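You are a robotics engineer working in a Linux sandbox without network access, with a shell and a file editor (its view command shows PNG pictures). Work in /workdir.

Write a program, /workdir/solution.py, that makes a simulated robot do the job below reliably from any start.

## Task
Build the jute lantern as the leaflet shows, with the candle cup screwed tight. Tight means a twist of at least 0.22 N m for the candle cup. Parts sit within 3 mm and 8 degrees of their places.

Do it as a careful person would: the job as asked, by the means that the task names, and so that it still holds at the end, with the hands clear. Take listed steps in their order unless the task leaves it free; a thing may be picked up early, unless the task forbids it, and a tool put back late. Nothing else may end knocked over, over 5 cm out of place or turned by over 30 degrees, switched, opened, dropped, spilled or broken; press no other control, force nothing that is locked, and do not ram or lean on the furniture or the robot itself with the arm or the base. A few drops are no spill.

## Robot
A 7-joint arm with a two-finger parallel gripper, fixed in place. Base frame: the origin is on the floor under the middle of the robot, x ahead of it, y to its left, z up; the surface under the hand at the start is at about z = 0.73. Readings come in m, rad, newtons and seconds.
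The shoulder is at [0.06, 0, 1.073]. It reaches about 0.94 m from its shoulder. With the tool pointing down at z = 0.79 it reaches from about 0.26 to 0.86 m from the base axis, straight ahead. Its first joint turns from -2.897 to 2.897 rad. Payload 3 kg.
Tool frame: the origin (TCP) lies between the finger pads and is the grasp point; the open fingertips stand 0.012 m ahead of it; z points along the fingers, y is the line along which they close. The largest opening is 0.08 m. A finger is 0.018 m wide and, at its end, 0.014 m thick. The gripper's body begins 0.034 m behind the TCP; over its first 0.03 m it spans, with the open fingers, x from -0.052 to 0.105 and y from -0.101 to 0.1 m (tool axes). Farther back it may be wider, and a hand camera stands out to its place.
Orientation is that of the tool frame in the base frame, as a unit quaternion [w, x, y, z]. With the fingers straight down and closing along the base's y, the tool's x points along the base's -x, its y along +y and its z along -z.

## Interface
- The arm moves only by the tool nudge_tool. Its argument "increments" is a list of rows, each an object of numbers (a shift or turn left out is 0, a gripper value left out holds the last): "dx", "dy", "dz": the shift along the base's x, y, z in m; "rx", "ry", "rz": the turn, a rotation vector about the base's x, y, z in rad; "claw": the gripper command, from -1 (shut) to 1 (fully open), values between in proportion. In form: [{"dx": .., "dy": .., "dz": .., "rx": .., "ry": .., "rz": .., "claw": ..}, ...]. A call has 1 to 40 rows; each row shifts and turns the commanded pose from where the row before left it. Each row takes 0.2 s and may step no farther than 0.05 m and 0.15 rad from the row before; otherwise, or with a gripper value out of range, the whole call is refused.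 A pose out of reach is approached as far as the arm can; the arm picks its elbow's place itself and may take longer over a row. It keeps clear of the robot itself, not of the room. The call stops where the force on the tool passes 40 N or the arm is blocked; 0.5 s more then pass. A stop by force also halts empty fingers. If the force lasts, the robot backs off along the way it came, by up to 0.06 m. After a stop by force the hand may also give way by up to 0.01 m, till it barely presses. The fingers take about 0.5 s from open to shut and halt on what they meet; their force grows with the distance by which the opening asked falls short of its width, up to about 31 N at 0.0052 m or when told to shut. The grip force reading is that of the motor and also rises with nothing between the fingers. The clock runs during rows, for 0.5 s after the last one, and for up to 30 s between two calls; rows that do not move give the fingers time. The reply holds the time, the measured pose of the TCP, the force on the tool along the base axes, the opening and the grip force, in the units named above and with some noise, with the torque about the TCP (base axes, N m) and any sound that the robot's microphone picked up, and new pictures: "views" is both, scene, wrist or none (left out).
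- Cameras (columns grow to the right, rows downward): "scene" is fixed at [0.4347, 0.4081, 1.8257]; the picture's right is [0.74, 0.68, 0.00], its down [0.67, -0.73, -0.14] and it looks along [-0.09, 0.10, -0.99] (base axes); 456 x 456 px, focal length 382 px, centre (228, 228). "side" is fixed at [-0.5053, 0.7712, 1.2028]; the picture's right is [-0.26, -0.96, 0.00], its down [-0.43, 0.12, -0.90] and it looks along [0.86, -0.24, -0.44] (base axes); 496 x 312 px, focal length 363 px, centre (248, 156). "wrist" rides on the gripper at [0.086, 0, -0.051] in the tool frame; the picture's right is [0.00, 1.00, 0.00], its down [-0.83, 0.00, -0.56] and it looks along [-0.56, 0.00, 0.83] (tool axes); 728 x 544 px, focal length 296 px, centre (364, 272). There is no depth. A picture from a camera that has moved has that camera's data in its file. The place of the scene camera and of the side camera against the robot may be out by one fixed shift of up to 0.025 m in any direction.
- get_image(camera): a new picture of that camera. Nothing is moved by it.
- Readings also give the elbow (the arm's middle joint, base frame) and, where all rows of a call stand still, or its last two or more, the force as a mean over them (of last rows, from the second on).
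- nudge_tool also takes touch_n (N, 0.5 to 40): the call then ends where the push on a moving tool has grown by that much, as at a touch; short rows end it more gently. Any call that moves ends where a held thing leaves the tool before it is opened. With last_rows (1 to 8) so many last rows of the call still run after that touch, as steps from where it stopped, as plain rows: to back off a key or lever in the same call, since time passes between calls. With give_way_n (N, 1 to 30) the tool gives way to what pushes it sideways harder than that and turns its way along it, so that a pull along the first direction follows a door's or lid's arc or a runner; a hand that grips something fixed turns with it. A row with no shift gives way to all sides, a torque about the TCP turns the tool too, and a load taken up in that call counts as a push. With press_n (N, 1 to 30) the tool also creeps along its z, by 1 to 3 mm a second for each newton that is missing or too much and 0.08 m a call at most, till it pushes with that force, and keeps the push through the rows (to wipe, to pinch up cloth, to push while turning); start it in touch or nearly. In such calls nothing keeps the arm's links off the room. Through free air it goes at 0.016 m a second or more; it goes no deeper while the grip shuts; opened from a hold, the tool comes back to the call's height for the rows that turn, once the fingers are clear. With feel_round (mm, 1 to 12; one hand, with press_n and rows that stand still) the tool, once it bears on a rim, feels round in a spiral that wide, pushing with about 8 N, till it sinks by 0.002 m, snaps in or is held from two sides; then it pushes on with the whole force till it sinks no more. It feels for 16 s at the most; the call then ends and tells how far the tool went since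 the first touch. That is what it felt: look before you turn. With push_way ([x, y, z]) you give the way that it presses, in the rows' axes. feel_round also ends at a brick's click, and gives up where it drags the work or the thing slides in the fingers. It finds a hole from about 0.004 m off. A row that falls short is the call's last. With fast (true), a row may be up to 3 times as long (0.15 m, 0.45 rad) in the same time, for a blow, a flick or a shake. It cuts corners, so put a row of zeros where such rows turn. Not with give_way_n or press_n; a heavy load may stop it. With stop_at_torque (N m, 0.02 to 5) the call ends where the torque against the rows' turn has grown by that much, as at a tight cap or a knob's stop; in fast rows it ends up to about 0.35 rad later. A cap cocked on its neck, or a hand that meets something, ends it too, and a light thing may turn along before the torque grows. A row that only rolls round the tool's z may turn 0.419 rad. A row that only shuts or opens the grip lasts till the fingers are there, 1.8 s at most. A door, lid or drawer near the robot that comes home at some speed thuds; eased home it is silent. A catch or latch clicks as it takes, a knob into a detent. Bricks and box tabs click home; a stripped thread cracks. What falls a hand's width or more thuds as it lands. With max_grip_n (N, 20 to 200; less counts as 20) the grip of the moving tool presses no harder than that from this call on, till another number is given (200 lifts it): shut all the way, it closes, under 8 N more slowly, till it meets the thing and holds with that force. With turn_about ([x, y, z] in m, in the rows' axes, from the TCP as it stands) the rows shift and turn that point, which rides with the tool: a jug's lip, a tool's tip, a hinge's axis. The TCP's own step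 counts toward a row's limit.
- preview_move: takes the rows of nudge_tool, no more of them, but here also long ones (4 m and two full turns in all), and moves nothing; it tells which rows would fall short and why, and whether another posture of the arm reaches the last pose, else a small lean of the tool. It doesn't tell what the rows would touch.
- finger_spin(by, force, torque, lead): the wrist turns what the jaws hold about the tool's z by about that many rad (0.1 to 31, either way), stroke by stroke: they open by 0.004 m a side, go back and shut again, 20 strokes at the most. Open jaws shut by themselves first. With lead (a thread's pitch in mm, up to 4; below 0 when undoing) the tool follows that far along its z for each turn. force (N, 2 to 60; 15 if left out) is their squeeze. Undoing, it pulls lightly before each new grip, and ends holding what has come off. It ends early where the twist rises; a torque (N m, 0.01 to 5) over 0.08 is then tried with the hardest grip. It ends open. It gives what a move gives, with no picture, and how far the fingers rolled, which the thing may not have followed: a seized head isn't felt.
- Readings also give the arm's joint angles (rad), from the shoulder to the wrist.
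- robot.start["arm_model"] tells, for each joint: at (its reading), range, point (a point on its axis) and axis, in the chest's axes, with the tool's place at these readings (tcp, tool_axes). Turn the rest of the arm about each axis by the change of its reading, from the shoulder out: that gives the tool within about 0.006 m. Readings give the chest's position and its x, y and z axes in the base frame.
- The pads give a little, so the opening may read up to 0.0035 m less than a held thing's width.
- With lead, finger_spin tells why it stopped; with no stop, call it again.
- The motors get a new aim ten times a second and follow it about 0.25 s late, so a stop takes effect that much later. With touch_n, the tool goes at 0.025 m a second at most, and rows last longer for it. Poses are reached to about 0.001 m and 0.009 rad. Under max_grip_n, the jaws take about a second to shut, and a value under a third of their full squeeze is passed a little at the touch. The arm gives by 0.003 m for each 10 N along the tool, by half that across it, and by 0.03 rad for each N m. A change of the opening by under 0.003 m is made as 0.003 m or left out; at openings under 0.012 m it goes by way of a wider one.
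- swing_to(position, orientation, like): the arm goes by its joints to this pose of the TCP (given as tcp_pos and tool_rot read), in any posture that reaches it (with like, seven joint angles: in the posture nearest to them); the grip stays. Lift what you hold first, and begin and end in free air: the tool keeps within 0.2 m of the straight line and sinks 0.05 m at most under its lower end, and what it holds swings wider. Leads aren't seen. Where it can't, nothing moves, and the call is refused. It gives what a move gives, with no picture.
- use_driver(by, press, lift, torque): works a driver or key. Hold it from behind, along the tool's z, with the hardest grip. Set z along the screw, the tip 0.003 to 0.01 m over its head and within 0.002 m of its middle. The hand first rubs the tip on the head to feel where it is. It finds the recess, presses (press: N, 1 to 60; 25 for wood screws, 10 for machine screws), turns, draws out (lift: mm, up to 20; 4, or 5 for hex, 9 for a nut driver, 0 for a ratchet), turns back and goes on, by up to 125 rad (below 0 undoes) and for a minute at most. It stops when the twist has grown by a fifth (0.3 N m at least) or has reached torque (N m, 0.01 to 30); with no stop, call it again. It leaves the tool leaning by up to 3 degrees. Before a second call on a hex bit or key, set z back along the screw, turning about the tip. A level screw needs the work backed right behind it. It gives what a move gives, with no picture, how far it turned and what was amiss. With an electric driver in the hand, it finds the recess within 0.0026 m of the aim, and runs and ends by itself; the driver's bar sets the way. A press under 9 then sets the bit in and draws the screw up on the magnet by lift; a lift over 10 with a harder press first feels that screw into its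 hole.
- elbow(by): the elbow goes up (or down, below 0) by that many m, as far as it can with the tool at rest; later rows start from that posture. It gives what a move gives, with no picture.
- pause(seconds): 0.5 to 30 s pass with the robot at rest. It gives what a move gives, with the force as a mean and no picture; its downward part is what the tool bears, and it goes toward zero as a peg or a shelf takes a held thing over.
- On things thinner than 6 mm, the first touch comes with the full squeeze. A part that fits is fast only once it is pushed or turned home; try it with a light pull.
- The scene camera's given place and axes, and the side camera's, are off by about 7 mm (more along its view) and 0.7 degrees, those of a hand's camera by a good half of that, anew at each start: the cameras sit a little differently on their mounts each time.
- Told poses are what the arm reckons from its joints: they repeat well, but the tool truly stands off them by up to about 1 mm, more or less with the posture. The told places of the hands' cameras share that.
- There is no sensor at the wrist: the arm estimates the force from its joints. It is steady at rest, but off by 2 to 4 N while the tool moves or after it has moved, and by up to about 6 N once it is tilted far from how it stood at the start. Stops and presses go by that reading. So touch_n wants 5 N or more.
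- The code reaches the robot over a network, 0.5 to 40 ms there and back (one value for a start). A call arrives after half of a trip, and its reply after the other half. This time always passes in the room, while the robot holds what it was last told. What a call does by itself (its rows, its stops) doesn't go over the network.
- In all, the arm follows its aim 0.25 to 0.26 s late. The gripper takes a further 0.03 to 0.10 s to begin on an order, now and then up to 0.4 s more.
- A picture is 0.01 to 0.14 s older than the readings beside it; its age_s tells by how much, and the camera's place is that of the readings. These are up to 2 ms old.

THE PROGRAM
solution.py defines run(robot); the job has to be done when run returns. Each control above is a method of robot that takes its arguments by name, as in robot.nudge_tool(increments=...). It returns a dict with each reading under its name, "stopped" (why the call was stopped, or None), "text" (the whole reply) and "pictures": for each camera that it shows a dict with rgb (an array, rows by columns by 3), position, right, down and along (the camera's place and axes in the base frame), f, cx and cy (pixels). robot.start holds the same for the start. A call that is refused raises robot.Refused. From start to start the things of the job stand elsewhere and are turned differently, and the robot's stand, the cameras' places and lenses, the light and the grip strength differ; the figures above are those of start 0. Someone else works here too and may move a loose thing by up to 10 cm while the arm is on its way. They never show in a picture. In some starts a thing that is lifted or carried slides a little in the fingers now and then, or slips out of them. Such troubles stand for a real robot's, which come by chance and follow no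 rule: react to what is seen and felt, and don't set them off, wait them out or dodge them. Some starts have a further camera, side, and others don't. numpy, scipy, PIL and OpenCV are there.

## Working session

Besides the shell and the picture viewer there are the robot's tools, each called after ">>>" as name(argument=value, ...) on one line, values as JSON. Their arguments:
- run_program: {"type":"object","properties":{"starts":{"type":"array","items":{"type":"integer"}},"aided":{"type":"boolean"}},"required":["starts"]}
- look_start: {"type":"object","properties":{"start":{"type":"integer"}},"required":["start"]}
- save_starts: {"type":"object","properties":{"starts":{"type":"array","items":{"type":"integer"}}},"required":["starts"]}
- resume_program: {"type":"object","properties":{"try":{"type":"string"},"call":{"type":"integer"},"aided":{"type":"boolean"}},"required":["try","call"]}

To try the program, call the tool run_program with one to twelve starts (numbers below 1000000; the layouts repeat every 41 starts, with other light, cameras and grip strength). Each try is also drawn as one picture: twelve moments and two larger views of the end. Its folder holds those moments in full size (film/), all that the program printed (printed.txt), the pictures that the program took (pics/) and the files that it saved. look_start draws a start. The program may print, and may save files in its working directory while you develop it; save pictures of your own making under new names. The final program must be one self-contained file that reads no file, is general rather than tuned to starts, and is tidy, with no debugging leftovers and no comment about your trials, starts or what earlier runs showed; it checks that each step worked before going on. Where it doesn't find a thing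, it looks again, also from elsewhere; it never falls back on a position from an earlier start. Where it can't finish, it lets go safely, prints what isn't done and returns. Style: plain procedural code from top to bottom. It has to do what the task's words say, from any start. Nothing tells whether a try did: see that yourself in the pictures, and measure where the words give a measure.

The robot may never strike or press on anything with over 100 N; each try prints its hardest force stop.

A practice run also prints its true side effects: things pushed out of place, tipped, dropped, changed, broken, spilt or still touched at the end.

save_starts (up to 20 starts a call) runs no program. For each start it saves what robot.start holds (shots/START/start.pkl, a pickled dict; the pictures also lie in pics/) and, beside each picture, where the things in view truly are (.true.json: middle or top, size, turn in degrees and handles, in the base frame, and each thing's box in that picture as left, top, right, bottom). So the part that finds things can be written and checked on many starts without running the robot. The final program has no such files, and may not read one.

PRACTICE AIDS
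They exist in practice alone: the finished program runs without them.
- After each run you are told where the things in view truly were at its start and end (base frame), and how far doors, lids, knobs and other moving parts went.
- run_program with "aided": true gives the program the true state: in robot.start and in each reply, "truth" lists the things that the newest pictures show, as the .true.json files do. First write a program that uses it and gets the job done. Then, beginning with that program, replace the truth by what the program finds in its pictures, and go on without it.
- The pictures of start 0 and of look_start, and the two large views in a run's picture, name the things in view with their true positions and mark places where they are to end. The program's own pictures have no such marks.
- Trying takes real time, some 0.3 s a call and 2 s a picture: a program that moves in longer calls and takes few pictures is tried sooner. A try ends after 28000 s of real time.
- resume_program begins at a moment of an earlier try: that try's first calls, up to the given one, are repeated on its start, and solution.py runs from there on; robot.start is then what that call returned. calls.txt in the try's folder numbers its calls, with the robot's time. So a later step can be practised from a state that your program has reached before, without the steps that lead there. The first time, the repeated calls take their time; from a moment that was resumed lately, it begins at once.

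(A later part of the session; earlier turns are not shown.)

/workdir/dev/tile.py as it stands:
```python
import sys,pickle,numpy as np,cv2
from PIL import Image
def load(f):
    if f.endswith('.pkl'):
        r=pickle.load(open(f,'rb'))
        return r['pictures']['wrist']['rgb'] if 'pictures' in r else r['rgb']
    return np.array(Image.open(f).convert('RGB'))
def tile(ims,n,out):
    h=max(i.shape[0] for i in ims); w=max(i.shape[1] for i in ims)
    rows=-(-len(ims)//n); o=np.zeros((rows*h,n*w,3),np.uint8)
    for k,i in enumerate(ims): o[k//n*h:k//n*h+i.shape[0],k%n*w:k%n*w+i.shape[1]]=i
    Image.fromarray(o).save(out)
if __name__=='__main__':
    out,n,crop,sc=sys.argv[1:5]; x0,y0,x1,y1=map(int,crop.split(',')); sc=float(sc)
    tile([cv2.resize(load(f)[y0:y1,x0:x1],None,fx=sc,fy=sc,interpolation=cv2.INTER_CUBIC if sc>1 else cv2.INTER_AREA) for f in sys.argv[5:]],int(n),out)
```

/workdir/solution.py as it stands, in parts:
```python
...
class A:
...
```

>>> run_program(starts=[0])

```text
start 0: the program ran to its end; ended at 527 s after 309 calls; force stops 3, the hardest at 74 N; side effects: none; picture: runs/016_start0/film.png
truly, at the start (base frame, m): wound drum middle [0.239, 0.776, 0.749], turned 48.0 degrees; walnut disc middle [-0.041, 0.732, 0.743], turned -51.0 degrees; wound drum middle [0.028, 0.759, 0.749], turned 159.0 degrees; walnut disc middle [0.059, 0.654, 0.743], turned -139.0 degrees; wound drum middle [0.181, 0.723, 0.748], turned 85.0 degrees; walnut disc middle [0.122, 0.611, 0.743], turned -121.0 degrees; wound drum middle [0.211, 0.649, 0.747], turned -84.0 degrees; slotted lantern floor middle [0.441, 0.324, 0.748], turned 122.0 degrees; battery candle middle [0.66, 0.203, 0.764], turned 144.0 degrees; wound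 shade panel middle [0.548, 0.4, 0.783], turned -45.0 degrees; wound shade panel middle [0.583, 0.435, 0.783], turned -45.0 degrees; wound shade panel middle [0.647, 0.301, 0.783], turned -45.0 degrees; wound shade panel middle [0.682, 0.336, 0.783], turned -45.0 degrees; lantern roof middle [0.55, 0.111, 0.755], turned -45.0 degrees; candle cup middle [0.507, 0.237, 0.75], turned -12.0 degrees; shade board middle [0.537, 0.29, 0.739], turned -45.0 degrees
truly, at the end (base frame, m): wound drum middle [0.239, 0.776, 0.749], turned 48.0 degrees; walnut disc middle [-0.041, 0.732, 0.743], turned -51.0 degrees; wound drum middle [0.028, 0.759, 0.749], turned 159.0 degrees; walnut disc middle [0.059, 0.654, 0.743], turned -139.0 degrees; wound drum middle [0.181, 0.723, 0.748], turned 85.0 degrees; walnut disc middle [0.122, 0.611, 0.743], turned -121.0 degrees; wound drum middle [0.211, 0.649, 0.747], turned -84.0 degrees; slotted lantern floor middle [0.441, 0.324, 0.748], turned 122.0 degrees; battery candle middle [0.66, 0.203, 0.764], turned 144.0 degrees; wound shade panel middle [0.548, 0.4, 0.783], turned -45.0 degrees; wound shade panel middle [0.583, 0.435, 0.783], turned -45.0 degrees; wound shade panel middle [0.647, 0.301, 0.783], turned -45.0 degrees; wound shade panel middle [0.682, 0.336, 0.783], turned -45.0 degrees; lantern roof middle [0.55, 0.111, 0.755], turned -45.0 degrees; candle cup middle [0.507, 0.237, 0.75], turned -12.0 degrees; lantern foot middle [0.35, 0.52, 0.813], turned -45.0 degrees
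=0.0777 - [1.0, 2.0, 1.9]
P 0.100 0.030  h=0.0779 - [0.6, 0.5, 1.2]
P -0.056 0.060  h=0.0785 - [0.6, 2.3, 2.0]
P -0.046 0.060  h=0.0780 - [0.7, 0.6, 2.9]
P -0.036 0.060  h=0.0777 - [0.7, 1.3, 1.8]
P -0.026 0.060  h=0.0779 - [2.5, 1.7, 0.7]
P 0.026 0.060  h=0.0777 - [2.5, 2.5, 2.3]
P 0.036 0.060  h=0.0784 - [0.3, 1.6, 2.3]
P 0.046 0.060  h=0.0785 - [2.0, 1.8, 2.1]
P -0.056 0.085  h=0.0779 - [1.5, 0.5, 2.1]
P -0.046 0.085  h=0.0779 - [1.3, 0.7, 2.2]
P -0.036 0.085  h=0.0778 - [2.2, 0.7, 0.5]
P -0.026 0.085  h=0.0781 - [0.8, 2.0, 1.2]
P 0.026 0.085  h=0.0775 - [1.8, 2.1, 3.7]
P 0.036 0.085  h=0.0781 - [1.1, 0.2, 2.3]
P 0.046 0.085  h=0.0786 - [1.0, 0.7, 1.2]
P -0.056 0.100  h=0.0777 - [1.2, 1.8, 2.3]
P -0.046 0.100  h=0.0780 - [1.5, 1.1, 2.1]
P -0.036 0.100  h=0.0778 - [1.6, -0.4, 3.0]
P -0.026 0.100  h=0.0785 - [1.4, 1.6, 1.7]
P 0.026 0.100  h=0.0774 - [2.9, 1.8, 1.9]
P 0.036 0.100  h=0.0781 - [0.8, 1.3, 2.6]
P 0.046 0.100  h=0.0783 - [0.5, 0.7, 2.7]
P -0.056 -0.030  h=0.0780 - [0.6, 1.0, 1.9]
P -0.046 -0.030  h=0.0782 - [0.9, 1.4, 1.3]
P -0.036 -0.030  h=0.0774 - [2.0, 0.5, 0.9]
P -0.026 -0.030  h=0.0788 - [1.4, 1.2, 1.0]
P 0.026 -0.030  h=0.0698 hit [0.3, 1.9, 2.4]
P 0.036 -0.030  h=0.0784 - [1.9, 2.0, 3.3]
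P 0.046 -0.030  h=0.0771 - [1.8, 0.8, 0.7]
P 0.060 -0.030  h=0.0780 - [2.3, 2.2, 0.2]
P 0.080 -0.030  h=0.0780 - [0.7, 1.3, 1.2]
P 0.100 -0.030  h=0.0785 - [0.0, 1.2, 2.3]
P -0.056 -0.060  h=0.0781 - [0.8, 1.4, 1.6]
P -0.046 -0.060  h=0.0778 - [2.1, 1.0, 1.9]
P -0.036 -0.060  h=0.0780 - [0.5, 0.9, 1.2]
P -0.026 -0.060  h=0.0780 - [1.9, 1.8, 1.2]
P 0.026 -0.060  h=0.0696 hit [1.9, 1.8, 1.7]
P 0.036 -0.060  h=0.0775 - [1.3, 0.9, 1.2]
P 0.046 -0.060  h=0.0778 - [1.0, 1.1, 2.7]
P -0.056 -0.085  h=0.0778 - [0.8, 2.2, 1.9]
P -0.046 -0.085  h=0.0785 - [2.1, 1.1, 2.5]
P -0.036 -0.085  h=0.0781 - [0.9, 1.0, 3.0]
P -0.026 -0.085  h=0.0777 - [2.6, 1.9, 1.0]
P 0.026 -0.085  h=0.0552 hit [2.0, 2.4, 0.9]
P 0.036 -0.085  h=0.0772 - [0.4, 0.4, 0.0]
P 0.046 -0.085  h=0.0780 - [1.3, 2.0, 2.7]
P 0.000 0.000  h=0.0351 hit [1.8, 0.7, 2.0]
P 0.000 0.085  h=0.0389 hit [4.0, 0.3, -0.5]
P 0.000 0.095  h=0.0371 hit [1.4, 1.0, 1.9]
P 0.000 0.105  h=0.0768 - [3.4, 0.5, 1.7]
P 0.000 -0.095  h=0.0366 hit [0.4, 1.2, 1.0]
P 0.000 -0.105  h=0.0724 hit [1.8, 0.5, 1.2]
P 0.080 0.015  h=0.0651 hit [1.1, -0.6, 2.2]
P 0.080 -0.015  h=0.0645 hit [1.1, 2.8, 1.8]
P 0.110 0.000  h=0.0579 hit [0.7, 1.4, 0.9]
P 0.070 0.000  h=0.0701 hit [1.6, 1.3, 2.9]
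P 0.090 0.000  h=0.0495 hit [1.0, 0.2, 0.1]
```

```bash
cd /workdir; head -34 runs/016_start0/printed.txt; grep -n -i "force\|stop" runs/016_start0/calls.txt | grep -v "changed by as much" | head; sed -n 1,8p runs/016_start0/calls.txt; python - <<E
import pickle,cv2,numpy as np
from PIL import Image
ims=[pickle.load(open('runs/016_start0/s%d.pkl'%i,'rb'))['pictures']['side']['rgb'] for i in (1,2)]
Image.fromarray(np.hstack([cv2.resize(i[0:220,130:380],None,fx=3,fy=3,interpolation=cv2.INTER_CUBIC) for i in ims])).save('v/a.png')
E
```

```text
P -0.056 0.000  h=0.0560 hit [-3.1, -3.0, 4.7]
P -0.046 0.000  h=0.0483 hit [1.8, 0.7, 0.7]
P -0.036 0.000  h=0.0496 hit [1.7, 2.2, 0.6]
P -0.026 0.000  h=0.0497 hit [3.6, 3.3, 1.2]
P 0.026 0.000  h=0.0681 hit [4.8, 3.0, 1.4]
P 0.036 0.000  h=0.0780 - [0.7, 2.3, 2.6]
P 0.046 0.000  h=0.0781 - [0.2, 0.8, 1.3]
P 0.060 0.000  h=0.0740 hit [0.9, 1.9, 3.2]
P 0.080 0.000  h=0.0572 hit [0.3, 2.4, 0.7]
P 0.100 0.000  h=0.0458 hit [1.2, 1.7, 3.0]
P -0.056 0.030  h=0.0778 - [0.0, 1.6, 0.9]
P -0.046 0.030  h=0.0776 - [1.6, 1.3, 1.8]
P -0.036 0.030  h=0.0782 - [1.0, 1.2, 1.0]
P -0.026 0.030  h=0.0784 - [1.8, 1.8, 3.2]
P 0.026 0.030  h=0.0698 hit [1.5, 1.4, 0.6]
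P 0.036 0.030  h=0.0783 - [0.7, 2.4, 1.9]
P 0.046 0.030  h=0.0777 - [2.7, 2.3, 2.1]
P 0.060 0.030  h=0.0787 - [1.7, 2.3, 0.6]
P 0.080 0.030  h=0.0777 - [1.0, 2.0, 1.9]
P 0.100 0.030  h=0.0779 - [0.6, 0.5, 1.2]
P -0.056 0.060  h=0.0785 - [0.6, 2.3, 2.0]
P -0.046 0.060  h=0.0780 - [0.7, 0.6, 2.9]
P -0.036 0.060  h=0.0777 - [0.7, 1.3, 1.8]
P -0.026 0.060  h=0.0779 - [2.5, 1.7, 0.7]
P 0.026 0.060  h=0.0777 - [2.5, 2.5, 2.3]
P 0.036 0.060  h=0.0784 - [0.3, 1.6, 2.3]
P 0.046 0.060  h=0.0785 - [2.0, 1.8, 2.1]
P -0.056 0.085  h=0.0779 - [1.5, 0.5, 2.1]
P -0.046 0.085  h=0.0779 - [1.3, 0.7, 2.2]
P -0.036 0.085  h=0.0778 - [2.2, 0.7, 0.5]
P -0.026 0.085  h=0.0781 - [0.8, 2.0, 1.2]
P 0.026 0.085  h=0.0775 - [1.8, 2.1, 3.7]
P 0.036 0.085  h=0.0781 - [1.1, 0.2, 2.3]
P 0.046 0.085  h=0.0786 - [1.0, 0.7, 1.2]
1 1.8 s nudge_tool
2 3.3 s nudge_tool
3 4.2 s nudge_tool
4 8.0 s nudge_tool
5 9.1 s nudge_tool
6 9.8 s nudge_tool
7 10.8 s nudge_tool
8 13.4 s nudge_tool
```

View /workdir/v/a.png

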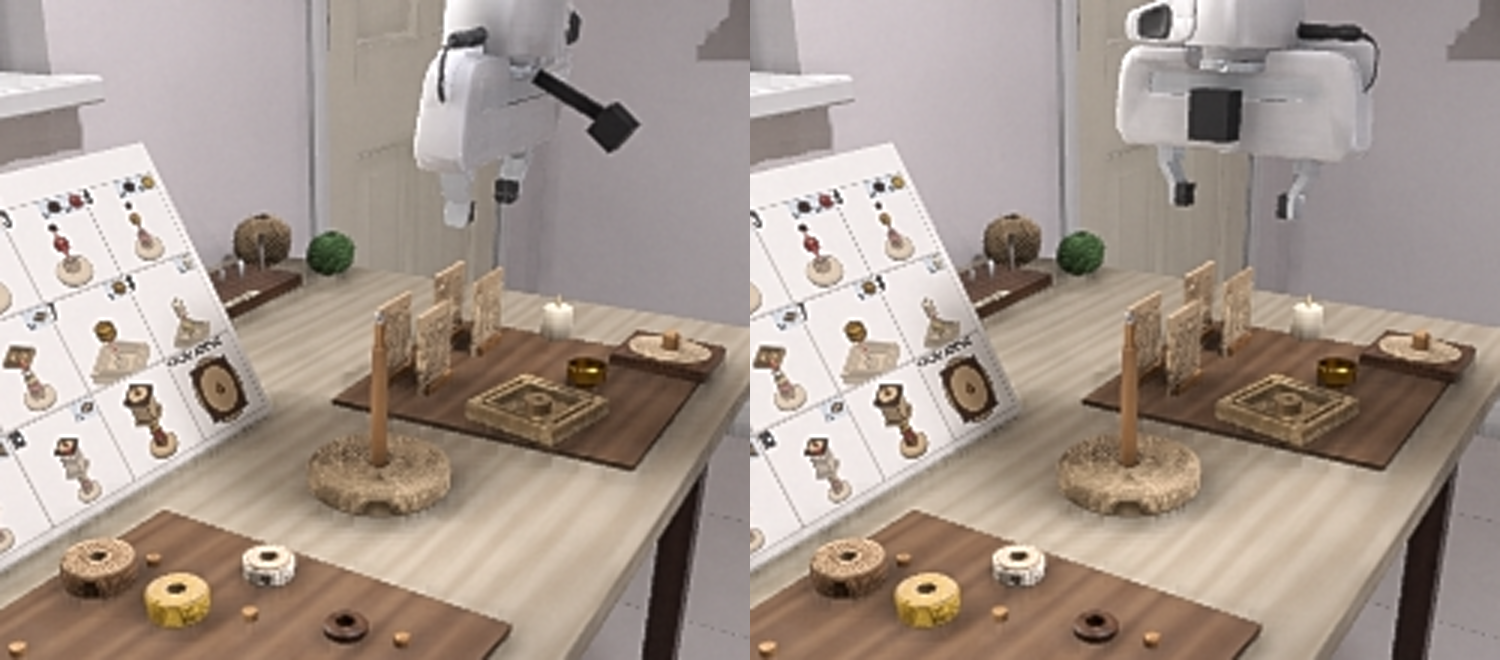

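```bash
cd /workdir; df -h . | tail -1; grep STOP runs/016_start0/printed.txt | head; mkdir -p src; cat > src/10_base.py <<'E'
"""Builds the jute lantern: drums and discs, floor, candle cup, candle, four panels, roof."""
from types import SimpleNamespace

import cv2
import numpy as np
from scipy.spatial.transform import Rotation

TABLE, BOARD = 0.730, 0.738
HIGH = 1.0
UP = np.array([0.0, 0.0, 1.0])
FLIP = np.diag([-1.0, 1.0, -1.0])


class Trouble(Exception):
    """A step cannot be done the way it was tried."""


# ---------------------------------------------------------------- poses (4 x 4 matrices)

def turn(vector):
    return Rotation.from_rotvec(vector).as_matrix()


def turn_of(matrix):
    return Rotation.from_matrix(matrix).as_rotvec()


def frame(position, axes=np.eye(3)):
    pose = np.eye(4)
    pose[:3, :3], pose[:3, 3] = axes, position
    return pose


def upright(position, yaw=0.0):
    return frame(position, turn(UP * yaw))


def shifted(pose, by):
    return frame(pose[:3, 3] + by, pose[:3, :3])


def apply(pose, points):
    return np.asarray(points) @ pose[:3, :3].T + pose[:3, 3]


def unit(vectors):
    return vectors / (np.linalg.norm(vectors, axis=-1, keepdims=True) + 1e-12)


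def wrap(angle, period=2 * np.pi):
    return (angle + period / 2) % period - period / 2


def bearing(vector):
    return np.arctan2(vector[1], vector[0])


def heading(angle):
    return np.array([np.cos(angle), np.sin(angle), 0.0])


def lean_of(axis):
    """The shortest turn that takes the vertical to this axis."""
    return unit(np.cross(UP, axis)) * np.arccos(np.clip(axis[2], -1, 1))


def yaw_of(axes):
    return bearing((turn(-lean_of(axes[:, 2])) @ axes)[:, 0])


def hand(yaw, pitch=0.0):
    """Tool axes with the fingers down and the camera looking towards yaw; pitch swings the fingers that way."""
    return turn(UP * yaw) @ turn([0, -pitch, 0]) @ FLIP


def wrist_angle(pose):
    """The hand's yaw against the arm's own direction, counted from the middle of the last joint's range."""
    return wrap(yaw_of(pose[:3, :3] @ FLIP) - bearing(pose[:3, 3]) - 0.8)


# ---------------------------------------------------------------- the arm

def take_reply(w, reply):
    s, x, y, z = reply["tool_rot"]
    w.reply = reply
    w.tool = frame(reply["tcp_pos"], Rotation.from_quat([x, y, z, s]).as_matrix())
    w.width = reply["grip_width"]
    return reply


def rows_to(w, goal, step, turn_step):
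    """Rows from the tool's pose to the goal, with the wrist turning the way that its range allows."""
    ends = (w.tool, goal)
    leans = [lean_of(-pose[:3, 2]) for pose in ends]
    sides = [bearing(pose[:3, 3]) for pose in ends]
    yaws = [side + 0.8 + wrist_angle(pose) for side, pose in zip(sides, ends)]
    radii = [np.hypot(*pose[:2, 3]) for pose in ends]
    length = np.linalg.norm([max(radii) * (sides[1] - sides[0]), radii[1] - radii[0], goal[2, 3] - w.tool[2, 3]])
    swing = abs(yaws[1] - yaws[0]) + np.linalg.norm(leans[1] - leans[0])
    count = int(max(1, np.ceil(length / step), np.ceil(swing / turn_step)))
    rows, last = [], w.tool
    for share in np.arange(1, count + 1) / count:
        side, radius, height, yaw, lean = (a + (b - a) * share for a, b in
                                           (sides, radii, (w.tool[2, 3], goal[2, 3]), yaws, leans))
        pose = frame(heading(side) * radius + UP * height, turn(lean) @ hand(yaw))
        change = np.r_[pose[:3, 3] - last[:3, 3], turn_of(pose[:3, :3] @ last[:3, :3].T)]
        rows.append(dict(zip(("dx", "dy", "dz", "rx", "ry", "rz"), change.tolist())))
        last = pose
    return rows


def claw(opening):
    return float(np.clip(opening / 0.04 - 1, -1, 1))


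def move(w, goal, step=0.04, turn_step=0.14, opening=None, **options):
    """Goes to the goal; gives the reason if the arm was stopped on its way."""
    rows = rows_to(w, goal, step, turn_step)
    if opening is not None:
        rows[0]["claw"] = claw(opening)
    for first in range(0, len(rows), 40):
        if take_reply(w, w.robot.nudge_tool(increments=rows[first:first + 40], **options))["stopped"]:
            break
    return w.reply["stopped"]


def grip(w, opening, **options):
    take_reply(w, w.robot.nudge_tool(increments=[{"claw": claw(opening)}, {}, {}], **options))
    return w.width
E
cat > dev/collect.py <<'E'

import pickle
def run(robot):
    w=SimpleNamespace(robot=robot); take_reply(w,robot.start); out=[]
    truth={}
    def things(r):
        t=r['truth']
        return t['things'] if isinstance(t,dict) and 'things' in t else t
    st=robot.start['pictures']['scene']
    T=things(robot.start)
    def snap(label,cam='wrist'):
        r=robot.get_image(camera=cam); p=dict(r['pictures'][cam]); p['png']=cv2.imencode('.png',p.pop('rgb'))[1]
        out.append(dict(label=label,pic=p,tool=w.tool.copy(),width=w.width,joints=w.reply['joint angles']))
        return r
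    MOUNT=np.array([0.0861,0,-0.0525])
    def look(target,R,slant,height):
        d=-R[:,0].copy(); d[2]=0; d=unit(d)
        c=np.array(target)+UP*height-d*height*np.tan(slant)
        return frame(c-R@MOUNT,R)
    def go(p):
        s=move(w,p)
        e=np.linalg.norm(w.tool[:3,3]-p[:3,3])
        if s or e>0.004: print('short',s,e,p[:3,3])
    def travel(p,z=0.96):
        z=max(z,min(p[2,3],w.tool[2,3]))
        if w.tool[2,3]<z: go(shifted(w.tool,UP*(z-w.tool[2,3])))
        if p[2,3]<z: go(shifted(p,UP*(z-p[2,3])))
        go(p)
    P=np.array(st['position']); A=np.array(st['along']); mid=P+A*(TABLE-P[2])/A[2]
    print('mid',mid,np.hypot(*mid[:2]))
    travel(look(mid,hand(bearing(mid),-0.45),0.15,0.42),1.0); r=snap('survey'); T2=things(r)
    board=[t for t in list(T)+list(T2) if t['name']=='shade board'][0]
    B=upright(board['centre'],np.radians(board['yaw']))
    foot=apply(B,[-0.313,0.026,0]); foot[2]=0.896; az=bearing(foot)
    print('foot',foot,np.hypot(*foot[:2]),'az',az,'board yaw',board['yaw'],'mid in board',apply(np.linalg.inv(B),mid),'base in board',apply(np.linalg.inv(B),[0,0,0]))
    seen=list(T)+list(T2)
    for k,(u,v) in enumerate(((0,0),(-0.6,0))):
        c=apply(B,[u,v,0]); travel(look(c,hand(bearing(c),-0.45),0.12,0.34),1.0); seen+=things(snap('board%d'%k))
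    for k,y in enumerate((-1.2,-0.2,0.8,1.8,2.7)):
        R=hand(az+y)
        travel(look(foot,R,0.3,0.11),0.93); snap('footA%d'%k)
        travel(frame(foot+UP*0.035,R),0.93); snap('footB%d'%k)
    parts=[]
    for t in seen:
        if t['name'] not in('shade board','lantern foot') and all(np.linalg.norm(np.subtract(t['centre'],q['centre']))>0.01 for q in parts): parts.append(t)
    parts.sort(key=lambda t:bearing(t['centre']))
    for k,t in enumerate(parts):
        c=np.array(t['centre']); c[2]=t['foot_top_z'][1]; y=bearing(c)
        if 'panel' in t['name']: y=y+wrap(np.radians(t['yaw'])-y,np.pi)+(np.pi if wrap(np.radians(t['yaw'])-y,np.pi)<-0.8 else 0)
        R=hand(y); a=look(c,R,0.2,0.12); b=frame(c+UP*0.035,R)
        for p in(a,b):
            if apply(np.linalg.inv(B),c)[0]>-0.3: p[2,3]=max(p[2,3],0.85)
            q=apply(np.linalg.inv(p),foot)
            if abs(q[1])<0.125 and -0.08<q[0]<0.13: p[2,3]=max(p[2,3],0.92 if np.hypot(*q[:2])<0.08 else 0.875)
        travel(a,0.92); snap('partA%d'%k); go(b); snap('partB%d'%k)
    travel(shifted(w.tool,UP*0.15))
    pickle.dump(dict(views=out,parts=parts,board=board),open('data.pkl','wb'))
E
cat src/10_base.py dev/collect.py > solution.py
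```

```text
/dev/vda        252G  1.8G   80G   3% /
```

>>> run_program(starts=[1], aided=true)

```text
start 1: the program crashed; ended at 2 s after 2 calls; force stops 0; side effects: none; picture: runs/017_start1/film.png
truly, at the start (base frame, m): wound drum middle [0.477, -0.231, 0.749], turned -126.0 degrees; walnut disc middle [0.475, 0.016, 0.743], turned 58.0 degrees; wound drum middle [0.569, 0.065, 0.749], turned -155.0 degrees; walnut disc middle [0.481, -0.115, 0.743], turned 91.0 degrees; wound drum middle [0.668, -0.109, 0.748], turned 89.0 degrees; walnut disc middle [0.425, -0.07, 0.743], turned 60.0 degrees; wound drum middle [0.504, -0.047, 0.747], turned -61.0 degrees; slotted lantern floor middle [0.105, -0.387, 0.748], turned -54.0 degrees; battery candle middle [0.184, -0.473, 0.764], turned 21.0 degrees; wound shade panel middle [0.215, -0.499, 0.783], turned -133.0 degrees; wound shade panel middle [0.252, -0.533, 0.783], turned -133.0 degrees; wound shade panel middle [0.12, -0.602, 0.783], turned -133.0 degrees; wound shade panel middle [0.157, -0.636, 0.783], turned -133.0 degrees; lantern roof middle [-0.055, -0.514, 0.756], turned 147.0 degrees; candle cup middle [0.028, -0.599, 0.75], turned -34.0 degrees; drum board middle [0.509, -0.092, 0.737], turned -136.0 degrees
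truly, at the end (base frame, m): wound drum middle [0.477, -0.231, 0.749], turned -126.0 degrees; walnut disc middle [0.475, 0.016, 0.743], turned 58.0 degrees; wound drum middle [0.569, 0.065, 0.749], turned -155.0 degrees; walnut disc middle [0.481, -0.115, 0.743], turned 91.0 degrees; wound drum middle [0.668, -0.109, 0.748], turned 89.0 degrees; walnut disc middle [0.425, -0.07, 0.743], turned 60.0 degrees; wound drum middle [0.504, -0.047, 0.747], turned -61.0 degrees; slotted lantern floor middle [0.105, -0.387, 0.748], turned -54.0 degrees; battery candle middle [0.184, -0.473, 0.764], turned 21.0 degrees; wound shade panel middle [0.215, -0.499, 0.783], turned -133.0 degrees; wound shade panel middle [0.252, -0.533, 0.783], turned -133.0 degrees; wound shade panel middle [0.12, -0.602, 0.783], turned -133.0 degrees; wound shade panel middle [0.157, -0.636, 0.783], turned -133.0 degrees; lantern roof middle [-0.055, -0.514, 0.756], turned 147.0 degrees; candle cup middle [0.028, -0.599, 0.75], turned -34.0 degrees; lantern foot middle [0.343, -0.315, 0.813], turned -135.0 degrees
mid [ 0.2807    -0.2211738  0.73     ] 0.35736583643724196
Traceback (most recent call last):
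  File "solution.py", line 161, in run
    board=[t for t in list(T)+list(T2) if t['name']=='shade board'][0]
          ~~~~~~~~~~~~~~~~~~~~~~~~~~~~~~~~~~~~~~~~~~~~~~~~~~~~~~~~~^^^
IndexError: list index out of range
```

```bash
cd /workdir; python - <<'E'
import re
s=open('dev/collect.py').read()
s=s.replace("""    board=[t for t in list(T)+list(T2) if t['name']=='shade board'][0]
    B=upright(board['centre'],np.radians(board['yaw']))
""","""    al=list(T)+list(T2); pan=[]
    for t in al:
        if 'panel' in t['name'] and all(np.linalg.norm(np.subtract(t['centre'],q['centre']))>0.01 for q in pan): pan.append(t)
    print([t['name'] for t in al if 'board' in t['name']],len(pan))
    if len(pan)==4:
        B=upright(np.mean([t['centre'] for t in pan],0),np.radians(pan[0]['yaw'])); B=B@frame([0,-0.11,-0.044])
    else:
        board=[t for t in al if 'board' in t['name']][0]
        B=upright(board['centre'],np.radians(board['yaw']))
        if 'drum' in board['name']: B=B@frame([0.6,0,0])
    board=dict(yaw=np.degrees(yaw_of(B[:3,:3])),centre=B[:3,3])
""").replace("t['name'] not in('shade board','lantern foot')","t['name'] not in('shade board','drum board','lantern foot')")
open('dev/collect.py','w').write(s)
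E
cat src/10_base.py dev/collect.py > solution.py
```

```text
(no output)
```

>>> run_program(starts=[1], aided=true)

```text
start 1: the program ran to its end; ended at 115 s after 121 calls; force stops 0; side effects: none; picture: runs/018_start1/film.png
truly, at the start (base frame, m): wound drum middle [0.477, -0.231, 0.749], turned -126.0 degrees; walnut disc middle [0.475, 0.016, 0.743], turned 58.0 degrees; wound drum middle [0.569, 0.065, 0.749], turned -155.0 degrees; walnut disc middle [0.481, -0.115, 0.743], turned 91.0 degrees; wound drum middle [0.668, -0.109, 0.748], turned 89.0 degrees; walnut disc middle [0.425, -0.07, 0.743], turned 60.0 degrees; wound drum middle [0.504, -0.047, 0.747], turned -61.0 degrees; slotted lantern floor middle [0.105, -0.387, 0.748], turned -54.0 degrees; battery candle middle [0.184, -0.473, 0.764], turned 21.0 degrees; wound shade panel middle [0.215, -0.499, 0.783], turned -133.0 degrees; wound shade panel middle [0.252, -0.533, 0.783], turned -133.0 degrees; wound shade panel middle [0.12, -0.602, 0.783], turned -133.0 degrees; wound shade panel middle [0.157, -0.636, 0.783], turned -133.0 degrees; lantern roof middle [-0.055, -0.514, 0.756], turned 147.0 degrees; candle cup middle [0.028, -0.599, 0.75], turned -34.0 degrees; drum board middle [0.509, -0.092, 0.737], turned -136.0 degrees
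truly, at the end (base frame, m): wound drum middle [0.477, -0.231, 0.749], turned -126.0 degrees; walnut disc middle [0.475, 0.016, 0.743], turned 58.0 degrees; wound drum middle [0.569, 0.065, 0.749], turned -155.0 degrees; walnut disc middle [0.481, -0.115, 0.743], turned 91.0 degrees; wound drum middle [0.668, -0.109, 0.748], turned 89.0 degrees; walnut disc middle [0.425, -0.07, 0.743], turned 60.0 degrees; wound drum middle [0.504, -0.047, 0.747], turned -61.0 degrees; slotted lantern floor middle [0.105, -0.387, 0.748], turned -54.0 degrees; battery candle middle [0.184, -0.473, 0.764], turned 21.0 degrees; wound shade panel middle [0.215, -0.499, 0.783], turned -133.0 degrees; wound shade panel middle [0.252, -0.533, 0.783], turned -133.0 degrees; wound shade panel middle [0.12, -0.602, 0.783], turned -133.0 degrees; wound shade panel middle [0.157, -0.636, 0.783], turned -133.0 degrees; lantern roof middle [-0.055, -0.514, 0.756], turned 147.0 degrees; candle cup middle [0.028, -0.599, 0.75], turned -34.0 degrees; drum board middle [0.509, -0.092, 0.737], turned -136.0 degrees
mid [ 0.2807    -0.2211738  0.73     ] 0.35736583643724196
['drum board'] 4
foot [ 0.33803178 -0.28129843  0.896     ] 0.4397661738548842 az -0.6940487500621487 board yaw -133.0 mid in board [-0.31787219 -0.0569347  -0.009     ] base in board [-0.28819153 -0.41306586 -0.739     ]
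```

```bash
cd /workdir; cat > dev/ds.py <<'E'
import pickle,glob,cv2,numpy as np,sys
from PIL import Image
sys.path.insert(0,'/workdir/dev')
from tile import tile
np.set_printoptions(suppress=True,linewidth=200,precision=4)
def sets():
    o={}
    for f in sorted(glob.glob('/workdir/runs/*/data.pkl')): o[int(f.split('start')[1].split('/')[0])]=f
    return o
def load(s):
    d=pickle.load(open(sets()[s],'rb')); d['v']={}
    for v in d['views']:
        v['pic']['rgb']=cv2.imdecode(v['pic']['png'],1); d['v'][v['label']]=v
    return d
E
python - <<'E'
import sys; sys.path.insert(0,'dev')
from ds import *
d=load(1)
tile([cv2.resize(d['v'][k]['pic']['rgb'][:500],None,fx=.8,fy=.8,interpolation=cv2.INTER_AREA) for k in ('survey','board0','board1','footA1','footB1','footA3','partA2','partB2','partB10')],3,'v/a.png')
print({k:v for k,v in d['v']['footA1']['pic'].items() if k not in('rgb','png')})
for v in d['views'][:16]:
    p=v['pic']; T=v['tool']; print(v['label'],(np.array(p['position'])-T[:3,3]-T[:3,:3]@[0.0861,0,-0.0525])*1000, np.array(p['along'])@T[:3,:3],v['joints'])
E
```

```text
{'position': array([ 0.3157, -0.2545,  1.0065]), 'right': array([ 0.7758,  0.6309, -0.0024]), 'down': array([ 0.5235, -0.6417,  0.5605]), 'along': array([ 0.3521, -0.4361, -0.8281]), 'f': 295.9, 'cx': 364.0, 'cy': 272.0, 'age_s': 0.044}
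survey [-0.4407  1.0299  0.2459] [-0.5625 -0.0011  0.8267] [-0.466, -0.475, -0.272, 2.503, -0.122, 1.55, 0.019]
board0 [-0.3561  1.2053  0.2678] [-0.5639 -0.0012  0.8258] [-0.838, 0.291, -0.672, 1.922, 0.105, 1.442, -0.204]
board1 [-0.8886  0.8693  0.2282] [-0.5611 -0.0017  0.8278] [-0.087, 0.129, -0.028, 2.063, 0.0, 1.403, -0.016]
footA0 [-0.2738  1.1637  0.0604] [-0.5628  0.001   0.8266] [-0.511, -0.209, -0.401, 2.628, -0.12, 0.705, 1.086]
footB0 [-0.1878  0.8862  0.178 ] [-0.5639 -0.0008  0.8259] [-0.473, -0.22, -0.333, 2.714, -0.126, 0.646, 1.192]
footA1 [-0.4996  1.0457  0.3893] [-0.5635 -0.0011  0.8261] [-0.354, -0.127, -0.456, 2.539, -0.086, 0.721, 0.147]
footB1 [-0.2624  1.0814  0.1732] [-0.5617 -0.0029  0.8274] [-0.38, -0.236, -0.436, 2.724, -0.157, 0.632, 0.22]
footA2 [-0.7073  0.8858  0.2094] [-0.5609 -0.0025  0.8279] [-0.197, -0.185, -0.508, 2.594, -0.136, 0.717, -0.703]
footB2 [-0.7607  0.6446  0.072 ] [-0.5613 -0.0006  0.8276] [-0.271, -0.25, -0.553, 2.721, -0.215, 0.646, -0.74]
footA3 [-0.4391  0.2334  0.2935] [-0.5616  0.0002  0.8274] [-0.093, -0.368, -0.606, 2.737, -0.318, 0.731, -1.532]
footB3 [-0.3816  0.2031  0.1467] [-0.5615  0.0008  0.8276] [-0.11, -0.274, -0.724, 2.712, -0.295, 0.658, -1.686]
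footA4 [0.0658 0.6022 0.1077] [-0.5605  0.001   0.8282] [-0.059, -0.553, -0.752, 2.826, -0.522, 0.81, -2.365]
footB4 [-0.2508  0.4477  0.5453] [-0.5614  0.0013  0.8275] [0.066, -0.323, -0.913, 2.704, -0.412, 0.686, -2.499]
partA0 [-0.4253  1.1397  0.3107] [-0.564  -0.002   0.8257] [-0.833, 0.775, -0.991, 2.016, 0.874, 0.855, -0.656]
partB0 [-0.1799  1.1171  0.1723] [-0.5632 -0.0014  0.8264] [-0.693, 0.661, -1.072, 2.243, 0.892, 0.768, -0.716]
partA1 [-0.1654  1.0483  0.3568] [-0.5629 -0.001   0.8265] [-0.848, 0.908, -0.918, 1.71, 0.853, 0.979, -0.574]
```

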